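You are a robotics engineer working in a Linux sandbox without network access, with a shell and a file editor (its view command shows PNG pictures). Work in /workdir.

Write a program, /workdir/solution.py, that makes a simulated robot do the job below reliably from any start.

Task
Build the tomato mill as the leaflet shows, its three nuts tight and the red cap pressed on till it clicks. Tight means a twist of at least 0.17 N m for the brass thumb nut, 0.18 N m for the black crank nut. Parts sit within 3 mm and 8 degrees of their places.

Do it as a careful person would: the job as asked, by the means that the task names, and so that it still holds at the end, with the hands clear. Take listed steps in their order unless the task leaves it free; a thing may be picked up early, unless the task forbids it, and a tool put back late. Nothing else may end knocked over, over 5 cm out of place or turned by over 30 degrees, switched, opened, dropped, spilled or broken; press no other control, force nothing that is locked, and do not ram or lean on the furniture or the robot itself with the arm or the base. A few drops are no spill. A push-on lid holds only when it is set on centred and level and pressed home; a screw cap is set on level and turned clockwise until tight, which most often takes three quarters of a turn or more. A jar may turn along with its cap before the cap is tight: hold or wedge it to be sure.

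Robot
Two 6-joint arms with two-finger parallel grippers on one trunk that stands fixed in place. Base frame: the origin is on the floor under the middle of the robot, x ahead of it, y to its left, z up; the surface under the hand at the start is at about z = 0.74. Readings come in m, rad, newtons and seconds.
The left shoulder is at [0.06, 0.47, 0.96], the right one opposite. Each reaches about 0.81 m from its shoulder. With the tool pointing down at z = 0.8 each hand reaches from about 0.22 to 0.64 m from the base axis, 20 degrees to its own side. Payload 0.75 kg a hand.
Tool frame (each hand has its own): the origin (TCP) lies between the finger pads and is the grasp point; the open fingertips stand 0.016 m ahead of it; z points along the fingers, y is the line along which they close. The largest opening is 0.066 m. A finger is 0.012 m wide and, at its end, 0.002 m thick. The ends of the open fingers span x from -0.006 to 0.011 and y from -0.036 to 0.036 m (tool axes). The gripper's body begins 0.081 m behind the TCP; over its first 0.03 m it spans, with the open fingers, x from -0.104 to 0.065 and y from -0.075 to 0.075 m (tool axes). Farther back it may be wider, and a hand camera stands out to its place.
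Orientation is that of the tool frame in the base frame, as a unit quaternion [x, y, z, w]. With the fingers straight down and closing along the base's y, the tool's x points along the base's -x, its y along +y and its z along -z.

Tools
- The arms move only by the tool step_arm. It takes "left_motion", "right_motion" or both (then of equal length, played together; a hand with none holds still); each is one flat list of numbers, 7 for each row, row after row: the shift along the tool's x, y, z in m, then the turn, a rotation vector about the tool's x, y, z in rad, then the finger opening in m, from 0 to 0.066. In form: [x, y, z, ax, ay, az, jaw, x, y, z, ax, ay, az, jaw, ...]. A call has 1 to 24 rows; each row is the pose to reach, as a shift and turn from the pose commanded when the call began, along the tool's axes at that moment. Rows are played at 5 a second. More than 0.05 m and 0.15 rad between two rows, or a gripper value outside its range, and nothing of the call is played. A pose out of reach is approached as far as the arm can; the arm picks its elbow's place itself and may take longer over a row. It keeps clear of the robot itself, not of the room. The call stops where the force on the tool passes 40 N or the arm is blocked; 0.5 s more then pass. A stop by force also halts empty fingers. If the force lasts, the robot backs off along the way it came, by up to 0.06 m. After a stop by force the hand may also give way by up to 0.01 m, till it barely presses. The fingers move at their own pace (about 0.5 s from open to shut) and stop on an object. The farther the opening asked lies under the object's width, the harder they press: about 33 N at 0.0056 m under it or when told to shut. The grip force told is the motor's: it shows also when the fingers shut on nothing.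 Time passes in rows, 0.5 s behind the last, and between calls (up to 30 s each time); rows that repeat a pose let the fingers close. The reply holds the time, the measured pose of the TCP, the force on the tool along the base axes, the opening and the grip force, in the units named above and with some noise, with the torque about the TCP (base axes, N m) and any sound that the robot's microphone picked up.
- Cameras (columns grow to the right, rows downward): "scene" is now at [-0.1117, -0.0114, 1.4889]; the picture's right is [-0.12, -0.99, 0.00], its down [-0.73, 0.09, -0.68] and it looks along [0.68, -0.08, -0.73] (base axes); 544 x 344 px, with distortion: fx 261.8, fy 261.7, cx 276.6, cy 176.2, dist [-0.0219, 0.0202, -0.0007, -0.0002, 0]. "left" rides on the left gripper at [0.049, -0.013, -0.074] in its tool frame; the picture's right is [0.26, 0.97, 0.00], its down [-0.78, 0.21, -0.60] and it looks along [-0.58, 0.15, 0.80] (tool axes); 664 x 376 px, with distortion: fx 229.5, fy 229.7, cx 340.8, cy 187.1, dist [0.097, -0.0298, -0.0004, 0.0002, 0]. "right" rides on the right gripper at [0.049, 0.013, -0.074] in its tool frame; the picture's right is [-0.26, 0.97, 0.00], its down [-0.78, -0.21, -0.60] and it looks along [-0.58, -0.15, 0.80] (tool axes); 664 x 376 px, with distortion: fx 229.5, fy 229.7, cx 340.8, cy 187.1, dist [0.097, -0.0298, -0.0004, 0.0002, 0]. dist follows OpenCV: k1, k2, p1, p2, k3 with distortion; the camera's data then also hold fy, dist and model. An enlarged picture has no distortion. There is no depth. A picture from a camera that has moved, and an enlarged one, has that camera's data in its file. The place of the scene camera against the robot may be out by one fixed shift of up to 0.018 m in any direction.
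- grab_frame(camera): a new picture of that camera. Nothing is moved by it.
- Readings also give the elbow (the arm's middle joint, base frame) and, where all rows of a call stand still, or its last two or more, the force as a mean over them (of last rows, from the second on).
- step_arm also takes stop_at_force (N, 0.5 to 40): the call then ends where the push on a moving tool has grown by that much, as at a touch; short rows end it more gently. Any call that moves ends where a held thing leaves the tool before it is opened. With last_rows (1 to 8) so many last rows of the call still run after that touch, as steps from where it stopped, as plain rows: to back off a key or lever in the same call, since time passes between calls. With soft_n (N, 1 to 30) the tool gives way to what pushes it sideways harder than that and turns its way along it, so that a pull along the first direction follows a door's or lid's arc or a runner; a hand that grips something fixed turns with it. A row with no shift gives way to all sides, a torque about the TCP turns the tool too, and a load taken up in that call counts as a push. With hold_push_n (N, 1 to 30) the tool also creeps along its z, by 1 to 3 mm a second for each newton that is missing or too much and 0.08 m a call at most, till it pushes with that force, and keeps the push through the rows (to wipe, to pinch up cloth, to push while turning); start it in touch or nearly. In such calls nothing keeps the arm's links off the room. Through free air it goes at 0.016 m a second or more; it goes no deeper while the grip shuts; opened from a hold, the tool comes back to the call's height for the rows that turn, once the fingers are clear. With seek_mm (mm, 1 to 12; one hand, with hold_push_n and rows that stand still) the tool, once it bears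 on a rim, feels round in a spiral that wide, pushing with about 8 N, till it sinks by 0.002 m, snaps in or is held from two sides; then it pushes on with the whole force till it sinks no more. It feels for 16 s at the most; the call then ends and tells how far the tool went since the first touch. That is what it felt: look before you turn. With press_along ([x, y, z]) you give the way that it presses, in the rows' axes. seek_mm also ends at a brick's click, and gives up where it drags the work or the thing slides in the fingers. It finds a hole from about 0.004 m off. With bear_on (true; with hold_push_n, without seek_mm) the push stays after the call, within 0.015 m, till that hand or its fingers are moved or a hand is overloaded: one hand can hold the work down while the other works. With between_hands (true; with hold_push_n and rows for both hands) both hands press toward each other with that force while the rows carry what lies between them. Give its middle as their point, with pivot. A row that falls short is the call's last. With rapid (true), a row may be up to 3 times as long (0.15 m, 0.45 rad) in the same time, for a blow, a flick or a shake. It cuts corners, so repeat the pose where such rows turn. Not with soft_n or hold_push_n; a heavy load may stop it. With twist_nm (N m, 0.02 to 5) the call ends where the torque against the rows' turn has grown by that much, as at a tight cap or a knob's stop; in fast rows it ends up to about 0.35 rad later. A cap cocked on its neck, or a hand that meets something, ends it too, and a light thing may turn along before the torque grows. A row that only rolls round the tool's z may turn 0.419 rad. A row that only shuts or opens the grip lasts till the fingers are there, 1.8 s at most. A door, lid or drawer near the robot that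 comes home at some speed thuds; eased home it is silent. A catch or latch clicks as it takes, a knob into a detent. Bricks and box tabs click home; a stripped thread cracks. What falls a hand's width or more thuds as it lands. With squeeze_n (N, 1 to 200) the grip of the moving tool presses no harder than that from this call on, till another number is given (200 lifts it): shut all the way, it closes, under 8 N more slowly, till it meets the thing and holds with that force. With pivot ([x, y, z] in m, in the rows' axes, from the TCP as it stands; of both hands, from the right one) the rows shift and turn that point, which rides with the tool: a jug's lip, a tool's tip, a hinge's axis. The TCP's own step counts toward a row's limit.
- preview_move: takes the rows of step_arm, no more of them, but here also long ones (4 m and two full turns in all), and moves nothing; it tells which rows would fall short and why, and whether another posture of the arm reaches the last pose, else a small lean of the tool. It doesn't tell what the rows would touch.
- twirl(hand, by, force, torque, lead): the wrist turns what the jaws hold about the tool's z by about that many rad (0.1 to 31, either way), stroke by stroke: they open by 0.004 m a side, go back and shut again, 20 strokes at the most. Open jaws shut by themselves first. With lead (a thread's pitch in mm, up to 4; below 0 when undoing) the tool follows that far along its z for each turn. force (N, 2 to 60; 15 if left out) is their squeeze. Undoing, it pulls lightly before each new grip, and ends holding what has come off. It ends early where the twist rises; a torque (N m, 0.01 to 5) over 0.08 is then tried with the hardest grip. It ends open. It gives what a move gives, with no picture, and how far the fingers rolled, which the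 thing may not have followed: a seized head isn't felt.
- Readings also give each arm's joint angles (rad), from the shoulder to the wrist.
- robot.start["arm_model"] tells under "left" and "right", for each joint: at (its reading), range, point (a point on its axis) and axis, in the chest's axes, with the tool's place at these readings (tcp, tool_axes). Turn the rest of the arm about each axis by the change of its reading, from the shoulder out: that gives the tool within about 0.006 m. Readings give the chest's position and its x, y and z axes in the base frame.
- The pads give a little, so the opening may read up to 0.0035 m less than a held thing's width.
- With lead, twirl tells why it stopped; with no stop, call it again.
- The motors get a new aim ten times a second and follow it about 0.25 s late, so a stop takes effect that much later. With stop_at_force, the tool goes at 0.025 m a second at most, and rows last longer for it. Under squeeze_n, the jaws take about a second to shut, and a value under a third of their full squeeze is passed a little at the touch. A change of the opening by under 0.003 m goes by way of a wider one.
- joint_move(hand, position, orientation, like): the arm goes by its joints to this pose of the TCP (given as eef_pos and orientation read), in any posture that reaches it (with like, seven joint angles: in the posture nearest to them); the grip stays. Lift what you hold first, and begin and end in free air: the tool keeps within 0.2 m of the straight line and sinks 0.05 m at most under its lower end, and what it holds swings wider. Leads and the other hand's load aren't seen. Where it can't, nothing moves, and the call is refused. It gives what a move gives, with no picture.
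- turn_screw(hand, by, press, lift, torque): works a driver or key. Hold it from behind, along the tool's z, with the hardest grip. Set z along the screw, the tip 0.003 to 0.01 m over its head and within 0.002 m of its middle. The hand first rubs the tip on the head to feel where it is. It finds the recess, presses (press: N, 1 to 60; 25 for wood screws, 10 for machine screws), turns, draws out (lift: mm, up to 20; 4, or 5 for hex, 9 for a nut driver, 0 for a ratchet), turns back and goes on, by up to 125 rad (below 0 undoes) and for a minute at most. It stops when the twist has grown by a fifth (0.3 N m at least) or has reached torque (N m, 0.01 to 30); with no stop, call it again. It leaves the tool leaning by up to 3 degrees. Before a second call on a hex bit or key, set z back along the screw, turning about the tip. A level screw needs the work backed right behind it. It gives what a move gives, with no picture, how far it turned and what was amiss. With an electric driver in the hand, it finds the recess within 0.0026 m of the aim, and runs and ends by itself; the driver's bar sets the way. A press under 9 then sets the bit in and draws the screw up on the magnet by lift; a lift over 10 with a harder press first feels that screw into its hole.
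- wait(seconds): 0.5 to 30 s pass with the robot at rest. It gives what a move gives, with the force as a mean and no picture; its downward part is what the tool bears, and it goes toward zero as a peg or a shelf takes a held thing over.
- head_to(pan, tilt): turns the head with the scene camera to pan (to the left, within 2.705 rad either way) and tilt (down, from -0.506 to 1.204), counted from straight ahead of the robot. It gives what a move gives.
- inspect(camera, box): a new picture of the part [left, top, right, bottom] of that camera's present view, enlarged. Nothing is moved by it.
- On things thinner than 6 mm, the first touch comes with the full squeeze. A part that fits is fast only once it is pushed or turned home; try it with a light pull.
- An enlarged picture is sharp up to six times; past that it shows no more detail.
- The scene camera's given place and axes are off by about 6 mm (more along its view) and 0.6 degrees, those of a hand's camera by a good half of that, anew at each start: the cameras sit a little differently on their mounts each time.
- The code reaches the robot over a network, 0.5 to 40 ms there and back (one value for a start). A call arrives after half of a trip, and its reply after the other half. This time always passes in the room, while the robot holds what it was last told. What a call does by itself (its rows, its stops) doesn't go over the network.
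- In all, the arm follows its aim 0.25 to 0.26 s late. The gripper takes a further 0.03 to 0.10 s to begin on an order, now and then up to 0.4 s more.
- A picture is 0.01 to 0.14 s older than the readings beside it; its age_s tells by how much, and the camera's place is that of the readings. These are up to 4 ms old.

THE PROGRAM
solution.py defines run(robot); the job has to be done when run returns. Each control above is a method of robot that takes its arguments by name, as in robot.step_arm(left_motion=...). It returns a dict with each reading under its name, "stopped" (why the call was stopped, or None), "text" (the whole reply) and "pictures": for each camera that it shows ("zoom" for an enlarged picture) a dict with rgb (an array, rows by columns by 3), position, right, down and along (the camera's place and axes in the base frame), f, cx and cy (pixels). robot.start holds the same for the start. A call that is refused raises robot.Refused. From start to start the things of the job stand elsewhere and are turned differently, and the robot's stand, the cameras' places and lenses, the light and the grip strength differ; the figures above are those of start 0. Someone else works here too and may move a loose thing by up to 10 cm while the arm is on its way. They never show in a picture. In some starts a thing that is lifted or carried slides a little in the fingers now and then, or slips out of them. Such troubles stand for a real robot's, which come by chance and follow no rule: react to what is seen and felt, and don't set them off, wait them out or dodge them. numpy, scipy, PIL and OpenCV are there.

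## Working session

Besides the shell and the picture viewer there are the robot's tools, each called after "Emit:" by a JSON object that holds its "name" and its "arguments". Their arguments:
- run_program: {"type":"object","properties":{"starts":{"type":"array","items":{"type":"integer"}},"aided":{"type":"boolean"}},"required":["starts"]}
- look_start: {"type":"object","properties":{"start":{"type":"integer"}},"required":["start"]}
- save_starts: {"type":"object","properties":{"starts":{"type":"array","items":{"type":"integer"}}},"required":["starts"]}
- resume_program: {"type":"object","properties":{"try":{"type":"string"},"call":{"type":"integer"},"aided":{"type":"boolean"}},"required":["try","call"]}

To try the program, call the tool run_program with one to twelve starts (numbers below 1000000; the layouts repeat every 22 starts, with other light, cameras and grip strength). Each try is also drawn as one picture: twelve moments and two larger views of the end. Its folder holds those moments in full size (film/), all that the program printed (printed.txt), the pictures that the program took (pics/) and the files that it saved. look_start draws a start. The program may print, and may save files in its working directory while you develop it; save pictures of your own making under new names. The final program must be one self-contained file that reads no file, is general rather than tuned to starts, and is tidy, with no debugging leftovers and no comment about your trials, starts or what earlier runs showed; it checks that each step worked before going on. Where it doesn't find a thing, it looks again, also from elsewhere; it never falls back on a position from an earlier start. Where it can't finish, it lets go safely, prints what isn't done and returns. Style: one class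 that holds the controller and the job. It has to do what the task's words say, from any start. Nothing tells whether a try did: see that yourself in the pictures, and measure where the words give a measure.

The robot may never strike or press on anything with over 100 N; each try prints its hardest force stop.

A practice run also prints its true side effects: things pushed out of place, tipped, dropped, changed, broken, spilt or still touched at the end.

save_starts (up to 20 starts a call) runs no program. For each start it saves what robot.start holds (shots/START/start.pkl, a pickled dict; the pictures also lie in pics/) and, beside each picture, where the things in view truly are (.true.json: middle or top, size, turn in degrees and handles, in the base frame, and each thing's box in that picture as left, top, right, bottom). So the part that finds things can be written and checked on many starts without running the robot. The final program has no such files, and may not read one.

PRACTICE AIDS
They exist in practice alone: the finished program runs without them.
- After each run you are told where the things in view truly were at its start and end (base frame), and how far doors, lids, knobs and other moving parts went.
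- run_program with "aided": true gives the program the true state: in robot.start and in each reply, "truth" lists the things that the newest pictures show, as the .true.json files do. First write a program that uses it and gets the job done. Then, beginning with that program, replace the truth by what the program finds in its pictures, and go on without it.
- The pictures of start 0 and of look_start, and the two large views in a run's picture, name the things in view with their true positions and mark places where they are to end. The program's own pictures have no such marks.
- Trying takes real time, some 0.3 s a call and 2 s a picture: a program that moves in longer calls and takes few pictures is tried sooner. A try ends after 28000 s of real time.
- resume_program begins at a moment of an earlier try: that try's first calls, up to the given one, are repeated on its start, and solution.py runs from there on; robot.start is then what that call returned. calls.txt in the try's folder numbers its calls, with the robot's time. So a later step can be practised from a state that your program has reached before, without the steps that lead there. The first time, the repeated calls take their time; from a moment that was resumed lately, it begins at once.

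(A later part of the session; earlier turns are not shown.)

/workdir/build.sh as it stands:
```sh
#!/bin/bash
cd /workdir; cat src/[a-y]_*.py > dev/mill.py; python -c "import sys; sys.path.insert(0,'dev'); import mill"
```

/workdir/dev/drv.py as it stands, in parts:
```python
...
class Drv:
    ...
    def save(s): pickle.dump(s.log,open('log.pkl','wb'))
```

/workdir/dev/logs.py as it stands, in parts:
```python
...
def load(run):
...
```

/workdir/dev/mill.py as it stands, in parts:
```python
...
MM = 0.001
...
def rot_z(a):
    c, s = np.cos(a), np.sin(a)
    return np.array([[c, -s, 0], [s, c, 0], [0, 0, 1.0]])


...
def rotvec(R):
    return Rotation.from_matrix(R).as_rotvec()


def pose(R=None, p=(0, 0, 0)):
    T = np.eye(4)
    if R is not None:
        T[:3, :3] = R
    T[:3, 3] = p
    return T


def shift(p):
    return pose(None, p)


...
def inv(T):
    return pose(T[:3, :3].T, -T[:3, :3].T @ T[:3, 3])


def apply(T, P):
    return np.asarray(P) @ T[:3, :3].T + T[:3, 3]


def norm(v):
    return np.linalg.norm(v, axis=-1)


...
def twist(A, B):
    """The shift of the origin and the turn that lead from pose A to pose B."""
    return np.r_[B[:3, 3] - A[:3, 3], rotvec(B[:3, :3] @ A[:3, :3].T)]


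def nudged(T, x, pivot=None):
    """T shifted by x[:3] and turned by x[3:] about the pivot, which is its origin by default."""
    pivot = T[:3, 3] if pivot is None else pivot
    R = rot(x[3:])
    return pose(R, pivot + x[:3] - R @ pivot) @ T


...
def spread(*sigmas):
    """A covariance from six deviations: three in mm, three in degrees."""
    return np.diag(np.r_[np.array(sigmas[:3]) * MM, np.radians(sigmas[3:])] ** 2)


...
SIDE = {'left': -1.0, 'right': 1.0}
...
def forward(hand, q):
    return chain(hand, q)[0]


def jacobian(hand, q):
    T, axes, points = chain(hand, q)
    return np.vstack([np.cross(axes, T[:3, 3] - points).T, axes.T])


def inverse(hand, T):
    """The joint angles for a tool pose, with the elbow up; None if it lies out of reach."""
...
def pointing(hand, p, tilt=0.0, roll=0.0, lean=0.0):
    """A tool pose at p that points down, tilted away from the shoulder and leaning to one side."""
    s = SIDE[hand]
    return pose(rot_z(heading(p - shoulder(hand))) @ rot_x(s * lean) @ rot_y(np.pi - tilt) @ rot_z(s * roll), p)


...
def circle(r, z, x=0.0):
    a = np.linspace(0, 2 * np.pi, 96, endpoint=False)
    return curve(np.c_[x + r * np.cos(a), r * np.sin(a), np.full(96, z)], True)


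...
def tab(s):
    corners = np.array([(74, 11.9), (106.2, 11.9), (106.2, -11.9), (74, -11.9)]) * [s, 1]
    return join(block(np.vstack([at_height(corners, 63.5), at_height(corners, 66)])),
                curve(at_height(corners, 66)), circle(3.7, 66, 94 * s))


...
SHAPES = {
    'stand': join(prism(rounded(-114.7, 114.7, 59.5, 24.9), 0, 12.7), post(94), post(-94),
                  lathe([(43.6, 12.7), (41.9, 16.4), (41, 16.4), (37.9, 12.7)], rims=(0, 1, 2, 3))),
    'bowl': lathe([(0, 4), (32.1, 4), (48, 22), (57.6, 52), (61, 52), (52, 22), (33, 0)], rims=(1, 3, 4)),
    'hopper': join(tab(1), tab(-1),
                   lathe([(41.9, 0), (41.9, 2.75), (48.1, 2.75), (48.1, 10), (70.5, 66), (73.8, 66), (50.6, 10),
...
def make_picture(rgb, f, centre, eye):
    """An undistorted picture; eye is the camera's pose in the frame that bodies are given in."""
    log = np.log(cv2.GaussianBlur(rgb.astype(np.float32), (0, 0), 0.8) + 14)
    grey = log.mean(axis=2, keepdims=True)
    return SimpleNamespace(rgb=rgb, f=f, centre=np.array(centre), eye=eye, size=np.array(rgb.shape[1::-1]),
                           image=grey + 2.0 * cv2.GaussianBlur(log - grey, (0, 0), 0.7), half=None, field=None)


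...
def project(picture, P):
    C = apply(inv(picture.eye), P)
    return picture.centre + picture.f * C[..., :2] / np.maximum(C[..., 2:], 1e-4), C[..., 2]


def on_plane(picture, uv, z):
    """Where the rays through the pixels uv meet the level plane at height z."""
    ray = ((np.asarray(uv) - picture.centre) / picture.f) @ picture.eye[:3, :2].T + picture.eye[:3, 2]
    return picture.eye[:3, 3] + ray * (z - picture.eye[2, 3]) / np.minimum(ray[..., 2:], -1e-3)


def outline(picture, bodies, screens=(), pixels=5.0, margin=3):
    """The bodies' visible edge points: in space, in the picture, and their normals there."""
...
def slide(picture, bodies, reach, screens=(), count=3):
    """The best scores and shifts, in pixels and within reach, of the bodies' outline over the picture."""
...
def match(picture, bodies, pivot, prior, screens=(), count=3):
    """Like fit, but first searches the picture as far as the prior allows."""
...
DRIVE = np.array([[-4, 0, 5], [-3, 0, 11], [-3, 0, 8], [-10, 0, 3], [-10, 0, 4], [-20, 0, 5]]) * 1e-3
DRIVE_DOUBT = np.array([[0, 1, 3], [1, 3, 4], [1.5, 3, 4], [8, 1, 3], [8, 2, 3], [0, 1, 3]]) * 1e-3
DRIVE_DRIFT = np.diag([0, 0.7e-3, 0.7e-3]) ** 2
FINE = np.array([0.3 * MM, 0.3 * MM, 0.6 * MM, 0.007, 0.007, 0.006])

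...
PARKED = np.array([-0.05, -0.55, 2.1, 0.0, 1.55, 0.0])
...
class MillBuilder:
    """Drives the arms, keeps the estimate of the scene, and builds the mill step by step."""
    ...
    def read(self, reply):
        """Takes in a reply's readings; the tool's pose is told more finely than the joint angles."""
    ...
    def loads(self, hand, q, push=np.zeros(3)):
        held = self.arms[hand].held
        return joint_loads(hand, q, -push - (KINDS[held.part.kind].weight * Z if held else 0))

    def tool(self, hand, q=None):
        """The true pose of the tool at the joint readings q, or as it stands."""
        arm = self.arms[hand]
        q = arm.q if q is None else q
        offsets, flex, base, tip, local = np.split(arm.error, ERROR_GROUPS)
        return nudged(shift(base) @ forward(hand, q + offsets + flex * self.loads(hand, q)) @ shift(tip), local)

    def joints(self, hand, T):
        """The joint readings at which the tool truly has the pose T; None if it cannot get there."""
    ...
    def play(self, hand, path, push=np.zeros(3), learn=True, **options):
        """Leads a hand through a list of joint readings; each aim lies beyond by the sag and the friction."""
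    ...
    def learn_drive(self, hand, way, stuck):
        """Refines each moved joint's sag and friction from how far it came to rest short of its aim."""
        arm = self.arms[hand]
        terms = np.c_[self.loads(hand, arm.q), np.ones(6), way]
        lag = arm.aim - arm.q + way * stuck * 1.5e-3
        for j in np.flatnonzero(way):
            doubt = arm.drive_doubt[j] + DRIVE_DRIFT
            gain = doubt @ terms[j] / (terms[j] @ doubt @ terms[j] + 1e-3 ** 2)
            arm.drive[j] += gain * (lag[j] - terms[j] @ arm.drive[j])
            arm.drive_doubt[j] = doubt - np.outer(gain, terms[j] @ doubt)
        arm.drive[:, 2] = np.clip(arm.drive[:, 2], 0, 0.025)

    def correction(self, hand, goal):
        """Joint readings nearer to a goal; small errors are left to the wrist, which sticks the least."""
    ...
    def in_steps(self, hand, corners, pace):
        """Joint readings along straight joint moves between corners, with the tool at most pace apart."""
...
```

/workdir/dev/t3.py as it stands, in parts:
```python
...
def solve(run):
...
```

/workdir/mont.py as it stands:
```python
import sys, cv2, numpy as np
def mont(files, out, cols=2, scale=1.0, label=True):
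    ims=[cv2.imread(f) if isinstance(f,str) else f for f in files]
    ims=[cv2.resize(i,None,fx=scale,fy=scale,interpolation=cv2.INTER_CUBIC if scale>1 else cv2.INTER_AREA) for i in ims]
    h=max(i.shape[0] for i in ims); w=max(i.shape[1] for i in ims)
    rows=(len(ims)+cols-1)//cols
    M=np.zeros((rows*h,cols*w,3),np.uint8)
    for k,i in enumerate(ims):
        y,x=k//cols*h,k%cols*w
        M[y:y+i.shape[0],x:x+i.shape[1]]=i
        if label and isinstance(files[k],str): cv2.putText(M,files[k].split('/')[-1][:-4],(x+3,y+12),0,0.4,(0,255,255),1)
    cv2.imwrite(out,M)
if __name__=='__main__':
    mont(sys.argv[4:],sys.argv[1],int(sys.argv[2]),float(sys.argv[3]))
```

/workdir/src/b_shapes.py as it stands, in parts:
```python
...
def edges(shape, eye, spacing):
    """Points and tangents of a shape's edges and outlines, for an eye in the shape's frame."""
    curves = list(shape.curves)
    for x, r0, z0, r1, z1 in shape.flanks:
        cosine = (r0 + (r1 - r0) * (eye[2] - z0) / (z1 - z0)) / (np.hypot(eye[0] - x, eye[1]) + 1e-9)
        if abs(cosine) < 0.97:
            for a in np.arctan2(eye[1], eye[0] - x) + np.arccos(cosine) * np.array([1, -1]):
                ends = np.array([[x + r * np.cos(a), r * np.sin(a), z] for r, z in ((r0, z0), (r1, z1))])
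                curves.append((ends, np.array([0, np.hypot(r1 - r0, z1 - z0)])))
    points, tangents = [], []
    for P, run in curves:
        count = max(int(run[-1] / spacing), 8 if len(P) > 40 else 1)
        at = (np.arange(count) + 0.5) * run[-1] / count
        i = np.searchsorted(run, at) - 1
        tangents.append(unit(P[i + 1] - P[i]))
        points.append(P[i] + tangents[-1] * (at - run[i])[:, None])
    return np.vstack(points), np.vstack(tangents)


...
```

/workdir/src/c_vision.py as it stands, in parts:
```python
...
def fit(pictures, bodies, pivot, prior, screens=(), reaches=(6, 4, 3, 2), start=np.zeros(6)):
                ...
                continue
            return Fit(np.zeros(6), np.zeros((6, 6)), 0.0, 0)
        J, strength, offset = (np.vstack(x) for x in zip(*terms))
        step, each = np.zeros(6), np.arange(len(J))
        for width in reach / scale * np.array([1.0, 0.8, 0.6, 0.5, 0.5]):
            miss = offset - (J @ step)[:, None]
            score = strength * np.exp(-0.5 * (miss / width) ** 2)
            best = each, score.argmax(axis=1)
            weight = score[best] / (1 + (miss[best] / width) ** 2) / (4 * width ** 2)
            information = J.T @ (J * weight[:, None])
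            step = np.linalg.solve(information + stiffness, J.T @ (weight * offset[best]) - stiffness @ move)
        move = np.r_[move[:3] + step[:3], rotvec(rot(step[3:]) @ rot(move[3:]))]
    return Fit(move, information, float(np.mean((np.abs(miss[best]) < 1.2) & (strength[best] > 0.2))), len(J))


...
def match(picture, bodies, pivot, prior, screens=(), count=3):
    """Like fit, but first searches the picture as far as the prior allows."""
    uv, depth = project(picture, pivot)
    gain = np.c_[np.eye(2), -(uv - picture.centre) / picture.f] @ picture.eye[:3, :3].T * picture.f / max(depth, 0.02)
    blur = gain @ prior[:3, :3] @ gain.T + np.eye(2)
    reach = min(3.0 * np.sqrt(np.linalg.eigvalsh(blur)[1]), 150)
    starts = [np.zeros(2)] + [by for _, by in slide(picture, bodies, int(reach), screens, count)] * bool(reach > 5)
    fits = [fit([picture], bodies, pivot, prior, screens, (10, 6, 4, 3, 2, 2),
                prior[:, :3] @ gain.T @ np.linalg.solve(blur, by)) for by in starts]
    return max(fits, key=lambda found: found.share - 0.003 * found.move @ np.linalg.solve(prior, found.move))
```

```bash
cd /workdir; python - <<'EOF'
s=open('src/e_tables.py').read()
s=s.replace("""DRIVE_DOUBT = np.array([[0, 1, 3], [1, 3, 4], [1.5, 3, 4], [8, 1, 3], [8, 2, 3], [0, 1, 3]]) * 1e-3
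DRIVE_DRIFT = np.diag([0, 0.7e-3, 0.7e-3]) ** 2
""","""DRIVE_DOUBT = np.array([[0, 1, 2], [1, 3, 3], [1, 3, 3], [3, 1, 2], [3, 2, 2], [0, 1, 2]]) * 1e-3
DRIVE_DRIFT = np.diag([0, 0.3e-3, 0.2e-3]) ** 2
DRIVE_NOISE = np.array([1.0, 1.2, 1.2, 3.0, 3.0, 2.0]) * 1e-3
""")
open('src/e_tables.py','w').write(s)
s=open('src/g_class.py').read()
s=s.replace("+ 1e-3 ** 2)","+ DRIVE_NOISE[j] ** 2)")
open('src/g_class.py','w').write(s)
EOF
./build.sh
cat > solution.py <<'EOF'
import sys, pickle; sys.path.insert(0,'/workdir/dev')
from mill import *
np.set_printoptions(linewidth=200,suppress=True,precision=1)
def run(robot):
    m=MillBuilder(robot); out=open('out.txt','w'); rng=np.random.default_rng(1); rec=[]
    def P(*a): print(*a,file=out,flush=True)
    def go(h,q):
        path=m.in_steps(h,[m.arms[h].q,q],0.04); r=m.play(h,path+[path[-1]])
    for h in SIDE: go(h,PARKED)
    def raw(h,aim,n=2):
        a=m.arms[h]; T=inv(forward(h,a.aim))@forward(h,aim); q0=a.q; a0=a.aim
        m.read(robot.step_arm(**{h+'_motion':[float(v) for v in (*T[:3,3],*rotvec(T[:3,:3]),0.066)]*n})); a.aim=aim
    for h,p,tilt,roll in (('right',[0.36,-0.05,0.93],0,0.5),('left',[0.38,0.25,0.95],0.3,-1.0)):
        a=m.arms[h]; T0=pointing(h,np.array(p),tilt,roll); go(h,m.joints(h,T0))
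        for k in range(6): m.play(h,[a.q+np.array([1,1,-1,1,1,1])*0.008*(1,1,-1,-1,1,-1)[k]]*2)
        P(a.drive.T*1000)
        for rep in range(3):
          for V in (1,2,3):
            G=shift(rng.normal(0,3,3)*MM)@T0; m.play(h,[m.joints(h,shift(0.012*Z)@G)]*2); m.play(h,[m.joints(h,shift(0.004*Z)@G),m.joints(h,G)]); es=[]
            for it in range(9):
                if it>=6: G=shift(-1.5*MM*Z)@G
                miss=twist(m.tool(h),G); J=jacobian(h,a.q)
                if it<6 and norm(miss[:2])<0.5*MM and abs(miss[2])<1.5*MM: es.append(norm(miss[:2])); continue
                if V==1: m.play(h,[m.correction(h,G)]*2)
                if V==2:
                    d=np.r_[np.linalg.solve(J[:3,:3],miss[:3]),0,0,0]; d*=np.abs(d)>0.7e-3; way=np.sign(d); q0=a.q
                    aim=np.where(way!=0,a.q+d+(np.c_[m.loads(h,a.q),np.ones(6),way]*a.drive).sum(1),a.aim)
                    raw(h,aim); m.learn_drive(h,way,np.abs(a.q-q0)<4e-4)
                if V==3:
                    raw(h,inverse(h,shift(miss[:3])@forward(h,a.aim)))
                es.append(norm(twist(m.tool(h),G)[:2]))
            rec.append((V,*es)); P(V,np.array(es)*1000,twist(m.tool(h),G)[2:]*1000)
        P(a.drive.T*1000); go(h,PARKED)
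    np.save('rec.npy',rec)
EOF
```

```text
(no output)
```

Emit:
{"name": "run_program", "arguments": {"starts": [0,1,2]}}

```text
start 0: the program ran to its end; ended at 165 s after 158 calls; force stops 0; side effects: none; picture: runs/014_start0/film.png
truly, at the start (base frame, m): tomato mill stand middle [0.459, -0.091, 0.819], turned -96.0 degrees; sauce bowl middle [0.392, 0.136, 0.766], turned -88.0 degrees; mill hopper middle [0.367, -0.386, 0.773], turned -83.0 degrees; sieve disc middle [0.417, 0.336, 0.75], turned 123.0 degrees; mill rotor middle [0.618, 0.056, 0.786], turned -159.0 degrees; mill bridge middle [0.332, -0.085, 0.745], turned -96.0 degrees; mill crank middle [0.628, -0.112, 0.767], turned -90.0 degrees; wooden grip middle [0.267, -0.139, 0.758], turned -94.0 degrees; brass thumb nut middle [0.287, 0.172, 0.746], turned 144.0 degrees; brass thumb nut middle [0.612, -0.241, 0.746], turned -87.0 degrees; black crank nut middle [0.619, -0.397, 0.747], turned 97.0 degrees; red grip cap middle [0.532, -0.341, 0.747], turned 61.0 degrees
truly, at the end (base frame, m): tomato mill stand middle [0.459, -0.091, 0.819], turned -96.0 degrees; sauce bowl middle [0.392, 0.136, 0.766], turned -88.0 degrees; mill hopper middle [0.367, -0.386, 0.773], turned -83.0 degrees; sieve disc middle [0.417, 0.336, 0.75], turned 123.0 degrees; mill rotor middle [0.618, 0.056, 0.786], turned -159.0 degrees; mill bridge middle [0.332, -0.085, 0.745], turned -96.0 degrees; mill crank middle [0.628, -0.112, 0.767], turned -90.0 degrees; wooden grip middle [0.267, -0.139, 0.758], turned -94.0 degrees; brass thumb nut middle [0.287, 0.172, 0.746], turned 144.0 degrees; brass thumb nut middle [0.612, -0.241, 0.746], turned -87.0 degrees; black crank nut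 middle [0.619, -0.397, 0.747], turned 97.0 degrees; red grip cap middle [0.532, -0.341, 0.747], turned 61.0 degrees

start 1: the program ran to its end; ended at 162 s after 155 calls; force stops 0; side effects: none; picture: runs/014_start1/film.png
truly, at the start (base frame, m): tomato mill stand middle [0.461, -0.147, 0.819], turned -75.0 degrees; sauce bowl middle [0.4, 0.127, 0.766], turned 108.0 degrees; mill hopper middle [0.357, -0.406, 0.773], turned 8.0 degrees; sieve disc middle [0.478, 0.294, 0.75], turned 44.0 degrees; mill rotor middle [0.55, 0.116, 0.786], turned -97.0 degrees; mill bridge middle [0.306, -0.146, 0.745], turned -85.0 degrees; mill crank middle [0.561, -0.345, 0.767], turned 82.0 degrees; wooden grip middle [0.645, 0.017, 0.758], turned -61.0 degrees; brass thumb nut middle [0.654, 0.227, 0.746], turned 144.0 degrees; brass thumb nut middle [0.627, -0.136, 0.746], turned -52.0 degrees; black crank nut middle [0.639, -0.513, 0.747], turned 94.0 degrees; red grip cap middle [0.627, -0.463, 0.747], turned -169.0 degrees
truly, at the end (base frame, m): tomato mill stand middle [0.461, -0.147, 0.819], turned -75.0 degrees; sauce bowl middle [0.4, 0.127, 0.766], turned 108.0 degrees; mill hopper middle [0.357, -0.406, 0.773], turned 8.0 degrees; sieve disc middle [0.478, 0.294, 0.75], turned 44.0 degrees; mill rotor middle [0.55, 0.116, 0.786], turned -97.0 degrees; mill bridge middle [0.306, -0.146, 0.745], turned -85.0 degrees; mill crank middle [0.561, -0.345, 0.767], turned 82.0 degrees; wooden grip middle [0.645, 0.017, 0.758], turned -61.0 degrees; brass thumb nut middle [0.654, 0.227, 0.746], turned 144.0 degrees; brass thumb nut middle [0.627, -0.136, 0.746], turned -52.0 degrees; black crank nut middle [0.639, -0.513, 0.747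], turned 94.0 degrees; red grip cap middle [0.627, -0.463, 0.747], turned -169.0 degrees

start 2: the program ran to its end; ended at 186 s after 186 calls; force stops 0; side effects: none; picture: runs/014_start2/film.png
truly, at the start (base frame, m): tomato mill stand middle [0.456, -0.065, 0.819], turned 93.0 degrees; sauce bowl middle [0.356, 0.148, 0.766], turned -85.0 degrees; mill hopper middle [0.392, -0.422, 0.773], turned -92.0 degrees; sieve disc middle [0.439, 0.392, 0.75], turned -43.0 degrees; mill rotor middle [0.485, 0.138, 0.786], turned -2.0 degrees; mill bridge middle [0.29, -0.119, 0.745], turned -94.0 degrees; mill crank middle [0.599, -0.132, 0.767], turned -47.0 degrees; wooden grip middle [0.659, 0.223, 0.758], turned -171.0 degrees; brass thumb nut middle [0.344, 0.01, 0.746], turned 158.0 degrees; brass thumb nut middle [0.582, -0.057, 0.746], turned 125.0 degrees; black crank nut middle [0.618, -0.366, 0.747], turned 16.0 degrees; red grip cap middle [0.607, 0.009, 0.747], turned -70.0 degrees; tomato mill leaflet middle [0.763, -0.112, 0.873], turned -88.0 degrees
truly, at the end (base frame, m): tomato mill stand middle [0.456, -0.065, 0.819], turned 93.0 degrees; sauce bowl middle [0.356, 0.148, 0.766], turned -85.0 degrees; mill hopper middle [0.392, -0.422, 0.773], turned -92.0 degrees; sieve disc middle [0.439, 0.392, 0.75], turned -43.0 degrees; mill rotor middle [0.485, 0.138, 0.786], turned -2.0 degrees; mill bridge middle [0.29, -0.119, 0.745], turned -94.0 degrees; mill crank middle [0.599, -0.132, 0.767], turned -47.0 degrees; wooden grip middle [0.659, 0.223, 0.758], turned -171.0 degrees; brass thumb nut middle [0.344, 0.01, 0.746], turned 158.0 degrees; brass thumb nut middle [0.582, -0.057, 0.746], turned 125.0 degrees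; black crank nut middle [0.618, -0.366, 0.747], turned 16.0 degrees
```

```bash
cd /workdir; cat runs/014_start1/out.txt; python -c "
import numpy as np
R=np.vstack([np.load(f'runs/014_start{s}/rec.npy') for s in range(3)])
for V in (1,2,3): print(V,(np.sqrt((R[R[:,0]==V,1:]**2).mean(0))*1000).round(2))"
```

```text
[[ -4.   -2.9  -1.5  -8.3 -10.  -20. ]
 [ -0.9  12.1   6.3   4.8  -2.   -0.1]
 [  4.4  12.1   8.7   1.6   2.9   4.5]]
1 [1.3 1.  0.2 0.2 0.2 0.2 0.3 1.1 0.2] [-1.5  1.2  2.  -1.3]
2 [0.4 0.4 0.4 0.4 0.4 0.4 1.3 1.9 0.2] [ 0.4 10.8 -1.4 -2.8]
3 [0.2 0.6 1.6 1.2 0.3 0.3 0.8 2.1 0.6] [ 1.8  6.9 -1.5 -0.4]
1 [0.5 0.5 0.5 0.5 0.5 0.5 0.3 0.1 0.3] [-0.9  0.2 -0.2  4.6]
2 [0.5 0.5 0.5 0.5 0.5 0.5 1.6 0.4 0.6] [ 1.   9.7 -3.8  0.1]
3 [1.3 0.9 1.8 0.5 0.6 0.7 1.4 2.3 0.5] [ 3.3 11.1 -7.   1.6]
1 [0.4 0.4 0.4 0.4 0.4 0.4 0.2 0.4 0.4] [-0.6  1.6  5.2 -1.5]
2 [0.5 1.1 1.2 2.5 0.6 0.6 0.9 1.6 0.6] [-0.8  4.7  1.7  0.1]
3 [1.  1.  2.4 1.1 0.7 1.  1.9 0.4 0.5] [ 1.1 11.  -3.9  2.2]
[[ -4.   -3.   -1.6  -8.   -9.9 -20. ]
 [ -0.9  11.9   5.6   7.4  -3.   -1. ]
 [  6.8  12.9   9.2   3.9   2.6   4.1]]
[[ -4.   -1.   -2.8  -6.6  -7.7 -20. ]
 [  3.2   7.    2.7  -6.2   3.9   6.2]
 [  4.8   9.6   8.5   2.    2.3   5.9]]
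1 [0.2 0.2 0.2 0.2 0.2 0.2 1.4 0.7 0.5] [-0.3  8.3  4.9 -1.1]
2 [0.5 0.5 0.5 0.5 0.5 0.5 0.8 1.1 0.2] [  0.2  -2.9 -12.8  -5.1]
3 [0.9 0.6 1.2 2.1 1.8 0.9 1.  3.1 0.9] [ 0.3  0.4 -1.5 -0.9]
1 [0.2 0.2 0.2 0.2 0.2 0.2 0.3 0.7 0.9] [-0.8 -3.2  3.7 -3.6]
2 [0.2 0.2 0.2 0.2 0.2 0.2 0.6 1.2 0.3] [  0.6  -4.2 -14.4  -0.1]
3 [0.7 0.9 2.  1.8 0.5 0.4 0.7 1.9 2.8] [-2.6 -1.5 -2.   0.6]
1 [0.4 0.4 0.4 0.4 0.4 0.4 0.6 1.3 1.1] [-1.1  2.8 -4.3 -4.4]
2 [0.6 0.6 0.3 0.3 0.3 0.3 0.2 0.2 0.7] [ 0.7 -2.9 -6.   2.1]
3 [1.4 0.2 0.2 0.2 0.2 0.2 0.3 0.8 0.8] [-0.8 -0.5 -3.3  4.4]
[[ -4.   -1.   -2.9  -6.   -7.5 -20. ]
 [  3.2   9.5   1.7  -9.5   4.9   6. ]
 [  4.8   9.6   9.5   1.7   2.2   2.7]]
1 [0.67 0.52 0.49 0.41 0.49 0.37 0.68 0.8  0.76]
2 [0.79 0.63 0.75 0.97 0.48 0.53 0.8  1.36 1.05]
3 [1.04 1.17 1.73 1.26 1.1  1.12 1.24 1.55 1.37]
```

```bash
cd /workdir; python - <<'EOF'
import pickle,cv2
from mont import mont
ims=[]
for s in (4,9):
    D=pickle.load(open(f'runs/011_start{s}/survey.pkl','rb'))
    ims+=[p['rgb'][:,:,::-1].copy() for p in D['pics'][1:4]]
    print(s,len(D['truth']),[round(p['f']) for p in D['pics'][:4]])
mont(ims,'v/a.png',3,0.85)
EOF
```

```text
4 11 [220, 790, 793, 795]
9 12 [252, 794, 791, 793]
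```

View /workdir/v/a.png

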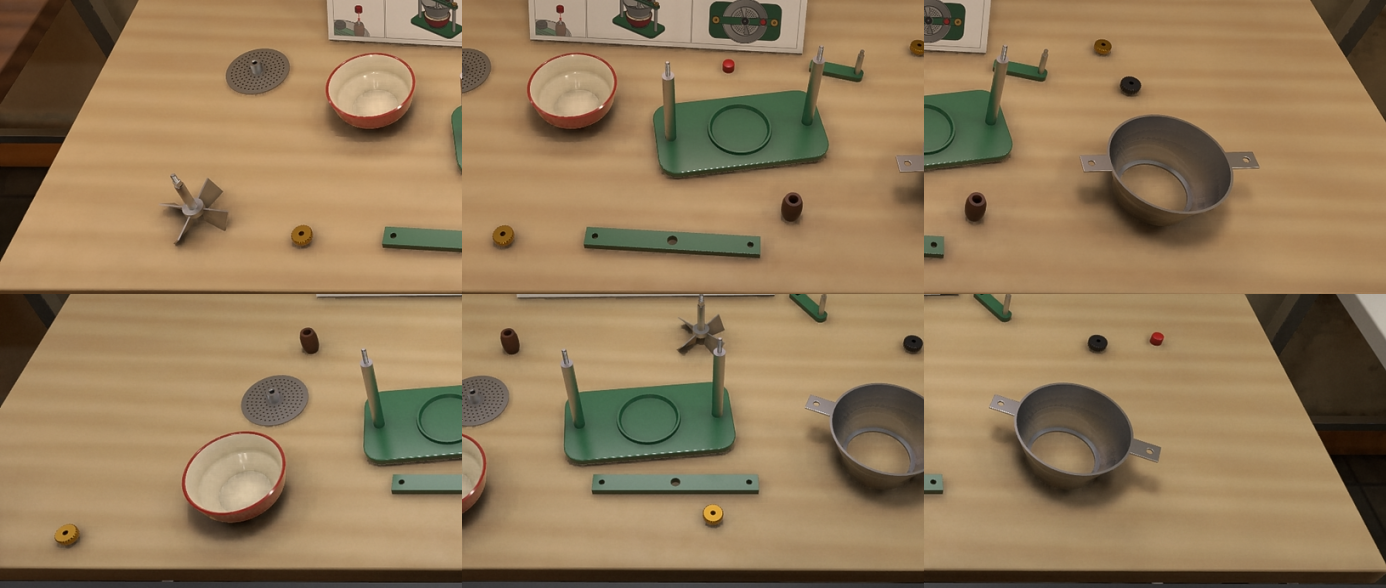

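```bash
cd /workdir; cat > dev/data.py <<'EOF'
import sys,pickle,json,glob; sys.path.insert(0,'/workdir/dev'); sys.path.insert(0,'/workdir')
from mill import *
import mill
from mont import mont
np.set_printoptions(linewidth=220,suppress=True,precision=2)
NAMES={'tomato mill stand':'stand','sauce bowl':'bowl','mill hopper':'hopper','sieve disc':'sieve','mill rotor':'rotor','mill bridge':'bridge','mill crank':'crank','wooden grip':'grip','brass thumb nut':'brass','black crank nut':'black','red grip cap':'cap'}
def truth_parts(things):
    out=[]
    for t in things:
        if t['name'] in NAMES:
            n=NAMES[t['name']]; T=pose(rot_z(np.radians(t['yaw'])),[*t['centre'][:2],0.74])
            if n=='crank': T=T@shift([-0.0275,0,0])
            out.append((n,T))
    return out
def survey(s):
    D=pickle.load(open(f'/workdir/runs/011_start{s}/survey.pkl','rb')); P=[]
    for d in D['pics']:
        p=make_picture(d['rgb'],d['f'],d['centre'],d['eye']); vars(p).update(d); p.screens=[]; P.append(p)
    return P,truth_parts(D['truth']),D
STARTS=[1,2,4,6,7,8,9,11,12,13,14,15]
def draw(pic,bodies,screens=(),scale=2,crop=None,pixels=4,colour=(255,255,0),im=None):
    if im is None: im=cv2.resize(pic.rgb[:,:,::-1],None,fx=scale,fy=scale,interpolation=cv2.INTER_CUBIC)
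    if not bodies: return im
    P,uv,n=outline(pic,bodies,screens,pixels)
    for p in (uv+0.5)*scale-0.5: cv2.circle(im,tuple(np.round(p*16).astype(int).tolist()),10,colour,-1,cv2.LINE_AA,4)
    if crop and len(uv):
        a=np.maximum((uv.min(0)-crop)*scale,0).astype(int); b=((uv.max(0)+crop)*scale).astype(int); im=im[a[1]:b[1],a[0]:b[0]]
    return im
def fitsize(im,w,h):
    k=min(w/im.shape[1],h/im.shape[0]); return cv2.resize(im,None,fx=k,fy=k,interpolation=cv2.INTER_AREA if k<1 else cv2.INTER_CUBIC)
EOF
cat > dev/u1.py <<'EOF'
from data import *
SP={'stand':[(60,30,12.7),(-60,-30,12.7),(60,-30,12.7),(0,0,12.7)],'bowl':[(59.3*np.cos(a),59.3*np.sin(a),52) for a in range(6)],'hopper':[(85,0,66),(-85,0,66),(72,0,66),(0,72,66),(0,-72,66)],'sieve':[(30*np.cos(a),30*np.sin(a),2) for a in range(6)],'rotor':[(9,0,24),(0,9,24),(0,-9,24),(0,0,50),(0,0,60)],'bridge':[(x,0,9.6) for x in(-70,-40,40,70)],'crank':[(x,0,8.8) for x in(15,25,35)],'grip':[(0,0,10),(0,0,5),(0,0,15)],'brass':[(8*np.cos(a),8*np.sin(a),13) for a in range(6)],'black':[(8*np.cos(a),8*np.sin(a),14) for a in range(6)],'cap':[(0,0,14),(0,0,10),(0,0,6)]}
R={}
for s in STARTS:
    P,tp,D=survey(s)
    for p in P[1:4]:
        L=np.log(cv2.GaussianBlur(p.rgb.astype(np.float32),(0,0),1)+8); tab=np.median(L.reshape(-1,3),0); L=L-tab
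        F=np.dstack([L[...,0]-L[...,1],L[...,2]-L[...,1],L[...,1]])
        for n,T in tp:
            uv,z=project(p,T[:3,3])
            if np.any(uv<40) or np.any(uv>p.size-40): continue
            f=match(p,[(SHAPES[n],T)],T[:3,3],spread(8,8,.1,.1,.1,1)); T=nudged(T,f.move)
            uv=project(p,apply(T,np.array(SP[n])*MM))[0].round().astype(int); uv=np.clip(uv,0,p.size-1)
            R.setdefault(n,[]).append(np.r_[np.median(F[uv[:,1],uv[:,0]],0),f.share,f.count])
        R.setdefault('table',[]).append(np.r_[tab[0]-tab[1],tab[2]-tab[1],tab[1],0,0])
for n,v in R.items(): v=np.array(v); print(n,len(v),v.min(0),np.median(v,0),v.max(0))
EOF
python dev/u1.py
```

```text
bowl 18 [  0.11   0.03  -0.91   0.62 145.  ] [  0.47   0.07  -0.63   0.75 163.  ] [  0.69   0.13  -0.06   0.95 188.  ]
sieve 15 [-0.13  0.14 -0.46  0.46 68.  ] [-0.1   0.21 -0.34  0.88 70.  ] [-0.05  0.26 -0.15  0.96 78.  ]
rotor 17 [-0.13  0.02 -1.01  0.43 88.  ] [-0.07  0.12 -0.36  0.86 94.  ] [  0.01   0.25  -0.18   0.95 109.  ]
brass 32 [-0.01 -1.01 -0.67  0.23 25.  ] [ 0.11 -0.34 -0.41  0.47 28.  ] [ 0.19  0.01  0.16  1.   31.  ]
table 36 [ 0.16 -0.39  4.63  0.    0.  ] [ 0.21 -0.33  4.91  0.    0.  ] [ 0.27 -0.29  5.04  0.    0.  ]
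stand 18 [ -0.62  -0.04  -0.36   0.67 351.  ] [ -0.54   0.03  -0.25   0.72 416.5 ] [ -0.45   0.11  -0.13   0.95 457.  ]
bridge 13 [ -0.48   0.09  -0.23   0.81 112.  ] [ -0.43   0.1   -0.18   0.94 156.  ] [ -0.3    0.17   0.     0.99 163.  ]
grip 18 [ 0.01 -0.21 -1.51  0.28 28.  ] [ 0.26 -0.13 -1.33  0.56 29.  ] [ 0.31  0.01 -0.15  0.97 31.  ]
hopper 15 [ -0.13   0.19  -0.4    0.56 206.  ] [ -0.11   0.22  -0.28   0.71 281.  ] [ -0.07   0.3   -0.08   0.82 317.  ]
crank 14 [-0.67 -0.1  -0.61  0.39 72.  ] [-0.62 -0.02 -0.35  0.62 76.  ] [-0.29 -0.   -0.28  0.94 84.  ]
black 15 [-0.13 -0.01 -1.4   0.21 26.  ] [-0.02  0.05 -0.67  0.38 29.  ] [ 0.02  0.22 -0.03  0.93 33.  ]
cap 14 [-0.06 -0.08 -1.53  0.06 12.  ] [ 0.41  0.03 -0.49  0.39 13.  ] [ 0.99  0.3   0.03  1.   16.  ]
```

```bash
cd /workdir; cat > dev/u2.py <<'EOF'
from data import *
ims=[]
for s in (4,6,9,13):
    P,tp,D=survey(s); p=P[2]
    ims.append(draw(p,[(SHAPES[n],T) for n,T in tp],scale=1.2))
mont(ims,'/workdir/v/a.png',2)
EOF
python dev/u2.py
```

```text
(no output)
```

View /workdir/v/a.png

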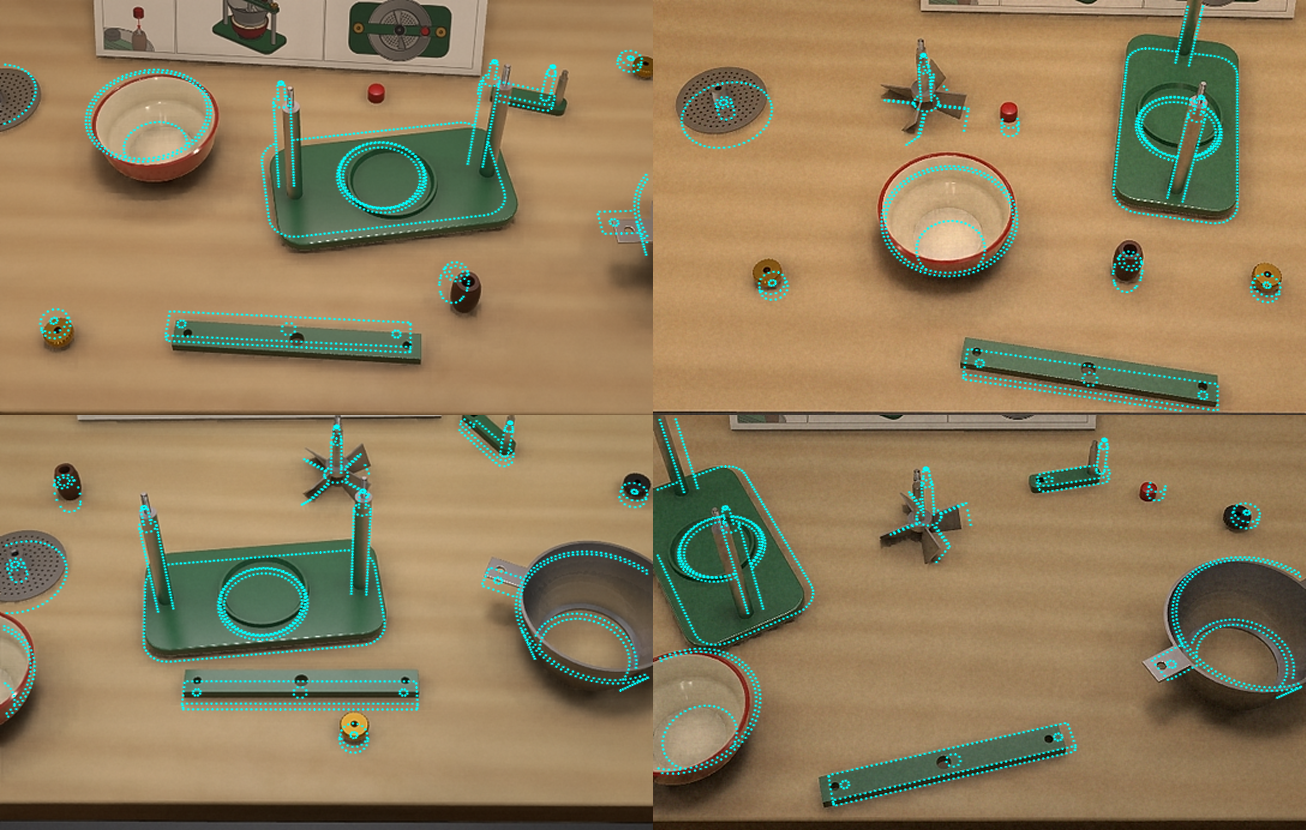

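```bash
cd /workdir; cat > dev/u2.py <<'EOF'
from data import *
P,tp,D=survey(6); p=P[2]
for n,T in tp:
    if n in('brass','cap','grip'):
        b=[(SHAPES[n],T)]; print(n,[(round(float(s),2),by) for s,by in slide(p,b,22)])
        f=match(p,b,T[:3,3],spread(8,8,.1,.1,.1,1)); print(f.move*1000,f.share)
        s,by=slide(p,b,22)[0]; uv=project(p,T[:3,3])[0]; d=on_plane(p,uv+by,TABLE)-T[:3,3]
        for re in ((10,6,4,3,2,2),(4,3,2),(3,2)):
            f=fit([p],b,T[:3,3],spread(8,8,.1,.1,.1,1),(),re,np.r_[d,0,0,0]); print(d*1000,f.move*1000,f.share)
EOF
python dev/u2.py
```

```text
grip [(0.8, array([ 0, -9])), (0.23, array([-2,  3])), (0.2, array([-4,  8]))]
[ 6.93 -1.85  0.    0.    0.01  0.01] 0.5806451612903226
[11.71 -1.17  0.  ] [ 6.97 -1.87  0.    0.    0.01  0.02] 0.5806451612903226
[11.71 -1.17  0.  ] [11.79 -1.29  0.    0.01  0.01 -0.04] 0.967741935483871
[11.71 -1.17  0.  ] [11.79 -1.29  0.    0.01  0.01 -0.04] 0.967741935483871
brass [(0.71, array([ -5, -11])), (0.06, array([ 16, -22])), (0.06, array([ 18, -17]))]
[ 0.95 -0.13  0.    0.    0.    0.  ] 0.5666666666666667
[14.17  7.5   0.  ] [ 1.02 -0.16  0.    0.    0.    0.  ] 0.5666666666666667
[14.17  7.5   0.  ] [ 8.51  4.74  0.   -0.    0.01 -0.  ] 0.4666666666666667
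[14.17  7.5   0.  ] [13.5   6.84  0.   -0.    0.01  0.02] 0.8620689655172413
brass [(0.76, array([ 0, -9])), (0.09, array([23, -1])), (0.09, array([-21, -21]))]
[ 1.65 -0.7   0.   -0.    0.    0.01] 0.4482758620689655
[11.52 -2.24  0.  ] [ 1.78 -0.18  0.   -0.   -0.    0.01] 0.4482758620689655
[11.52 -2.24  0.  ] [11.55 -2.85  0.    0.    0.    0.03] 1.0
[11.52 -2.24  0.  ] [11.55 -2.85  0.    0.    0.    0.03] 1.0
cap [(0.78, array([ -1, -11])), (0.16, array([ 13, -13])), (0.13, array([-16, -12]))]
[ 0.65 -0.03  0.    0.   -0.   -0.  ] 0.35714285714285715
[18.61  0.87  0.  ] [ 0.75 -0.    0.    0.   -0.   -0.  ] 0.35714285714285715
[18.61  0.87  0.  ] [ 1.54 -0.3   0.    0.    0.   -0.01] 0.35714285714285715
[18.61  0.87  0.  ] [ 7.54  1.06  0.   -0.    0.01 -0.01] 0.5714285714285714
```

```bash
cd /workdir; python - <<'EOF'
s=open('src/c_vision.py').read()
s=s.replace("/ (1 + (miss[best] / width) ** 2) / (4 * width ** 2)","/ (1 + (miss[best] / width) ** 2)")
s=s.replace("screens, (10, 6, 4, 3, 2, 2),","screens, (5, 4, 3, 2, 2),")
open('src/c_vision.py','w').write(s)
s=open('src/b_shapes.py').read()
s=s.replace("8 if len(P) > 40 else 1","12 if len(P) > 40 else 1")
open('src/b_shapes.py','w').write(s)
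EOF
./build.sh; python dev/u1.py
```

```text
bowl 18 [  0.18   0.03  -0.91   0.65 145.  ] [  0.42   0.07  -0.57   0.78 163.  ] [  0.69   0.12  -0.23   0.95 190.  ]
sieve 15 [-0.13  0.15 -0.46  0.7  78.  ] [-0.1   0.21 -0.36  0.91 81.  ] [-0.06  0.26 -0.15  0.94 87.  ]
rotor 17 [-0.13  0.03 -0.4   0.84 91.  ] [ -0.08   0.14  -0.34   0.89 101.  ] [ -0.02   0.25  -0.18   0.95 117.  ]
brass 32 [ 0.08 -1.   -0.73  0.84 32.  ] [ 0.15 -0.75 -0.45  0.94 33.  ] [ 0.18 -0.61  0.19  1.   35.  ]
table 36 [ 0.16 -0.39  4.63  0.    0.  ] [ 0.21 -0.33  4.91  0.    0.  ] [ 0.27 -0.29  5.04  0.    0.  ]
stand 18 [ -0.62  -0.04  -0.36   0.66 356.  ] [ -0.54   0.03  -0.25   0.75 428.  ] [ -0.45   0.11  -0.13   0.95 470.  ]
bridge 13 [ -0.48   0.09  -0.23   0.87 116.  ] [ -0.43   0.1   -0.17   0.96 168.  ] [ -0.3    0.17   0.     1.   175.  ]
grip 18 [ 0.22 -0.21 -1.51  0.89 37.  ] [ 0.26 -0.14 -1.34  0.96 37.  ] [ 0.3  -0.11 -1.26  1.   38.  ]
hopper 15 [ -0.13   0.19  -0.43   0.59 210.  ] [ -0.11   0.22  -0.3    0.72 289.  ] [ -0.06   0.3   -0.08   0.82 325.  ]
crank 14 [-0.67 -0.07 -0.41  0.78 67.  ] [-0.62 -0.03 -0.33  0.89 85.  ] [-0.6  -0.   -0.28  0.94 93.  ]
black 15 [-0.13  0.22 -1.33  0.88 32.  ] [-0.11  0.25 -1.23  0.94 33.  ] [-0.09  0.33 -0.75  1.   37.  ]
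cap 14 [ 0.68  0.17 -1.15  0.88 16.  ] [ 0.86  0.26 -0.85  0.95 18.5 ] [ 1.08  0.3  -0.57  1.   20.  ]
```

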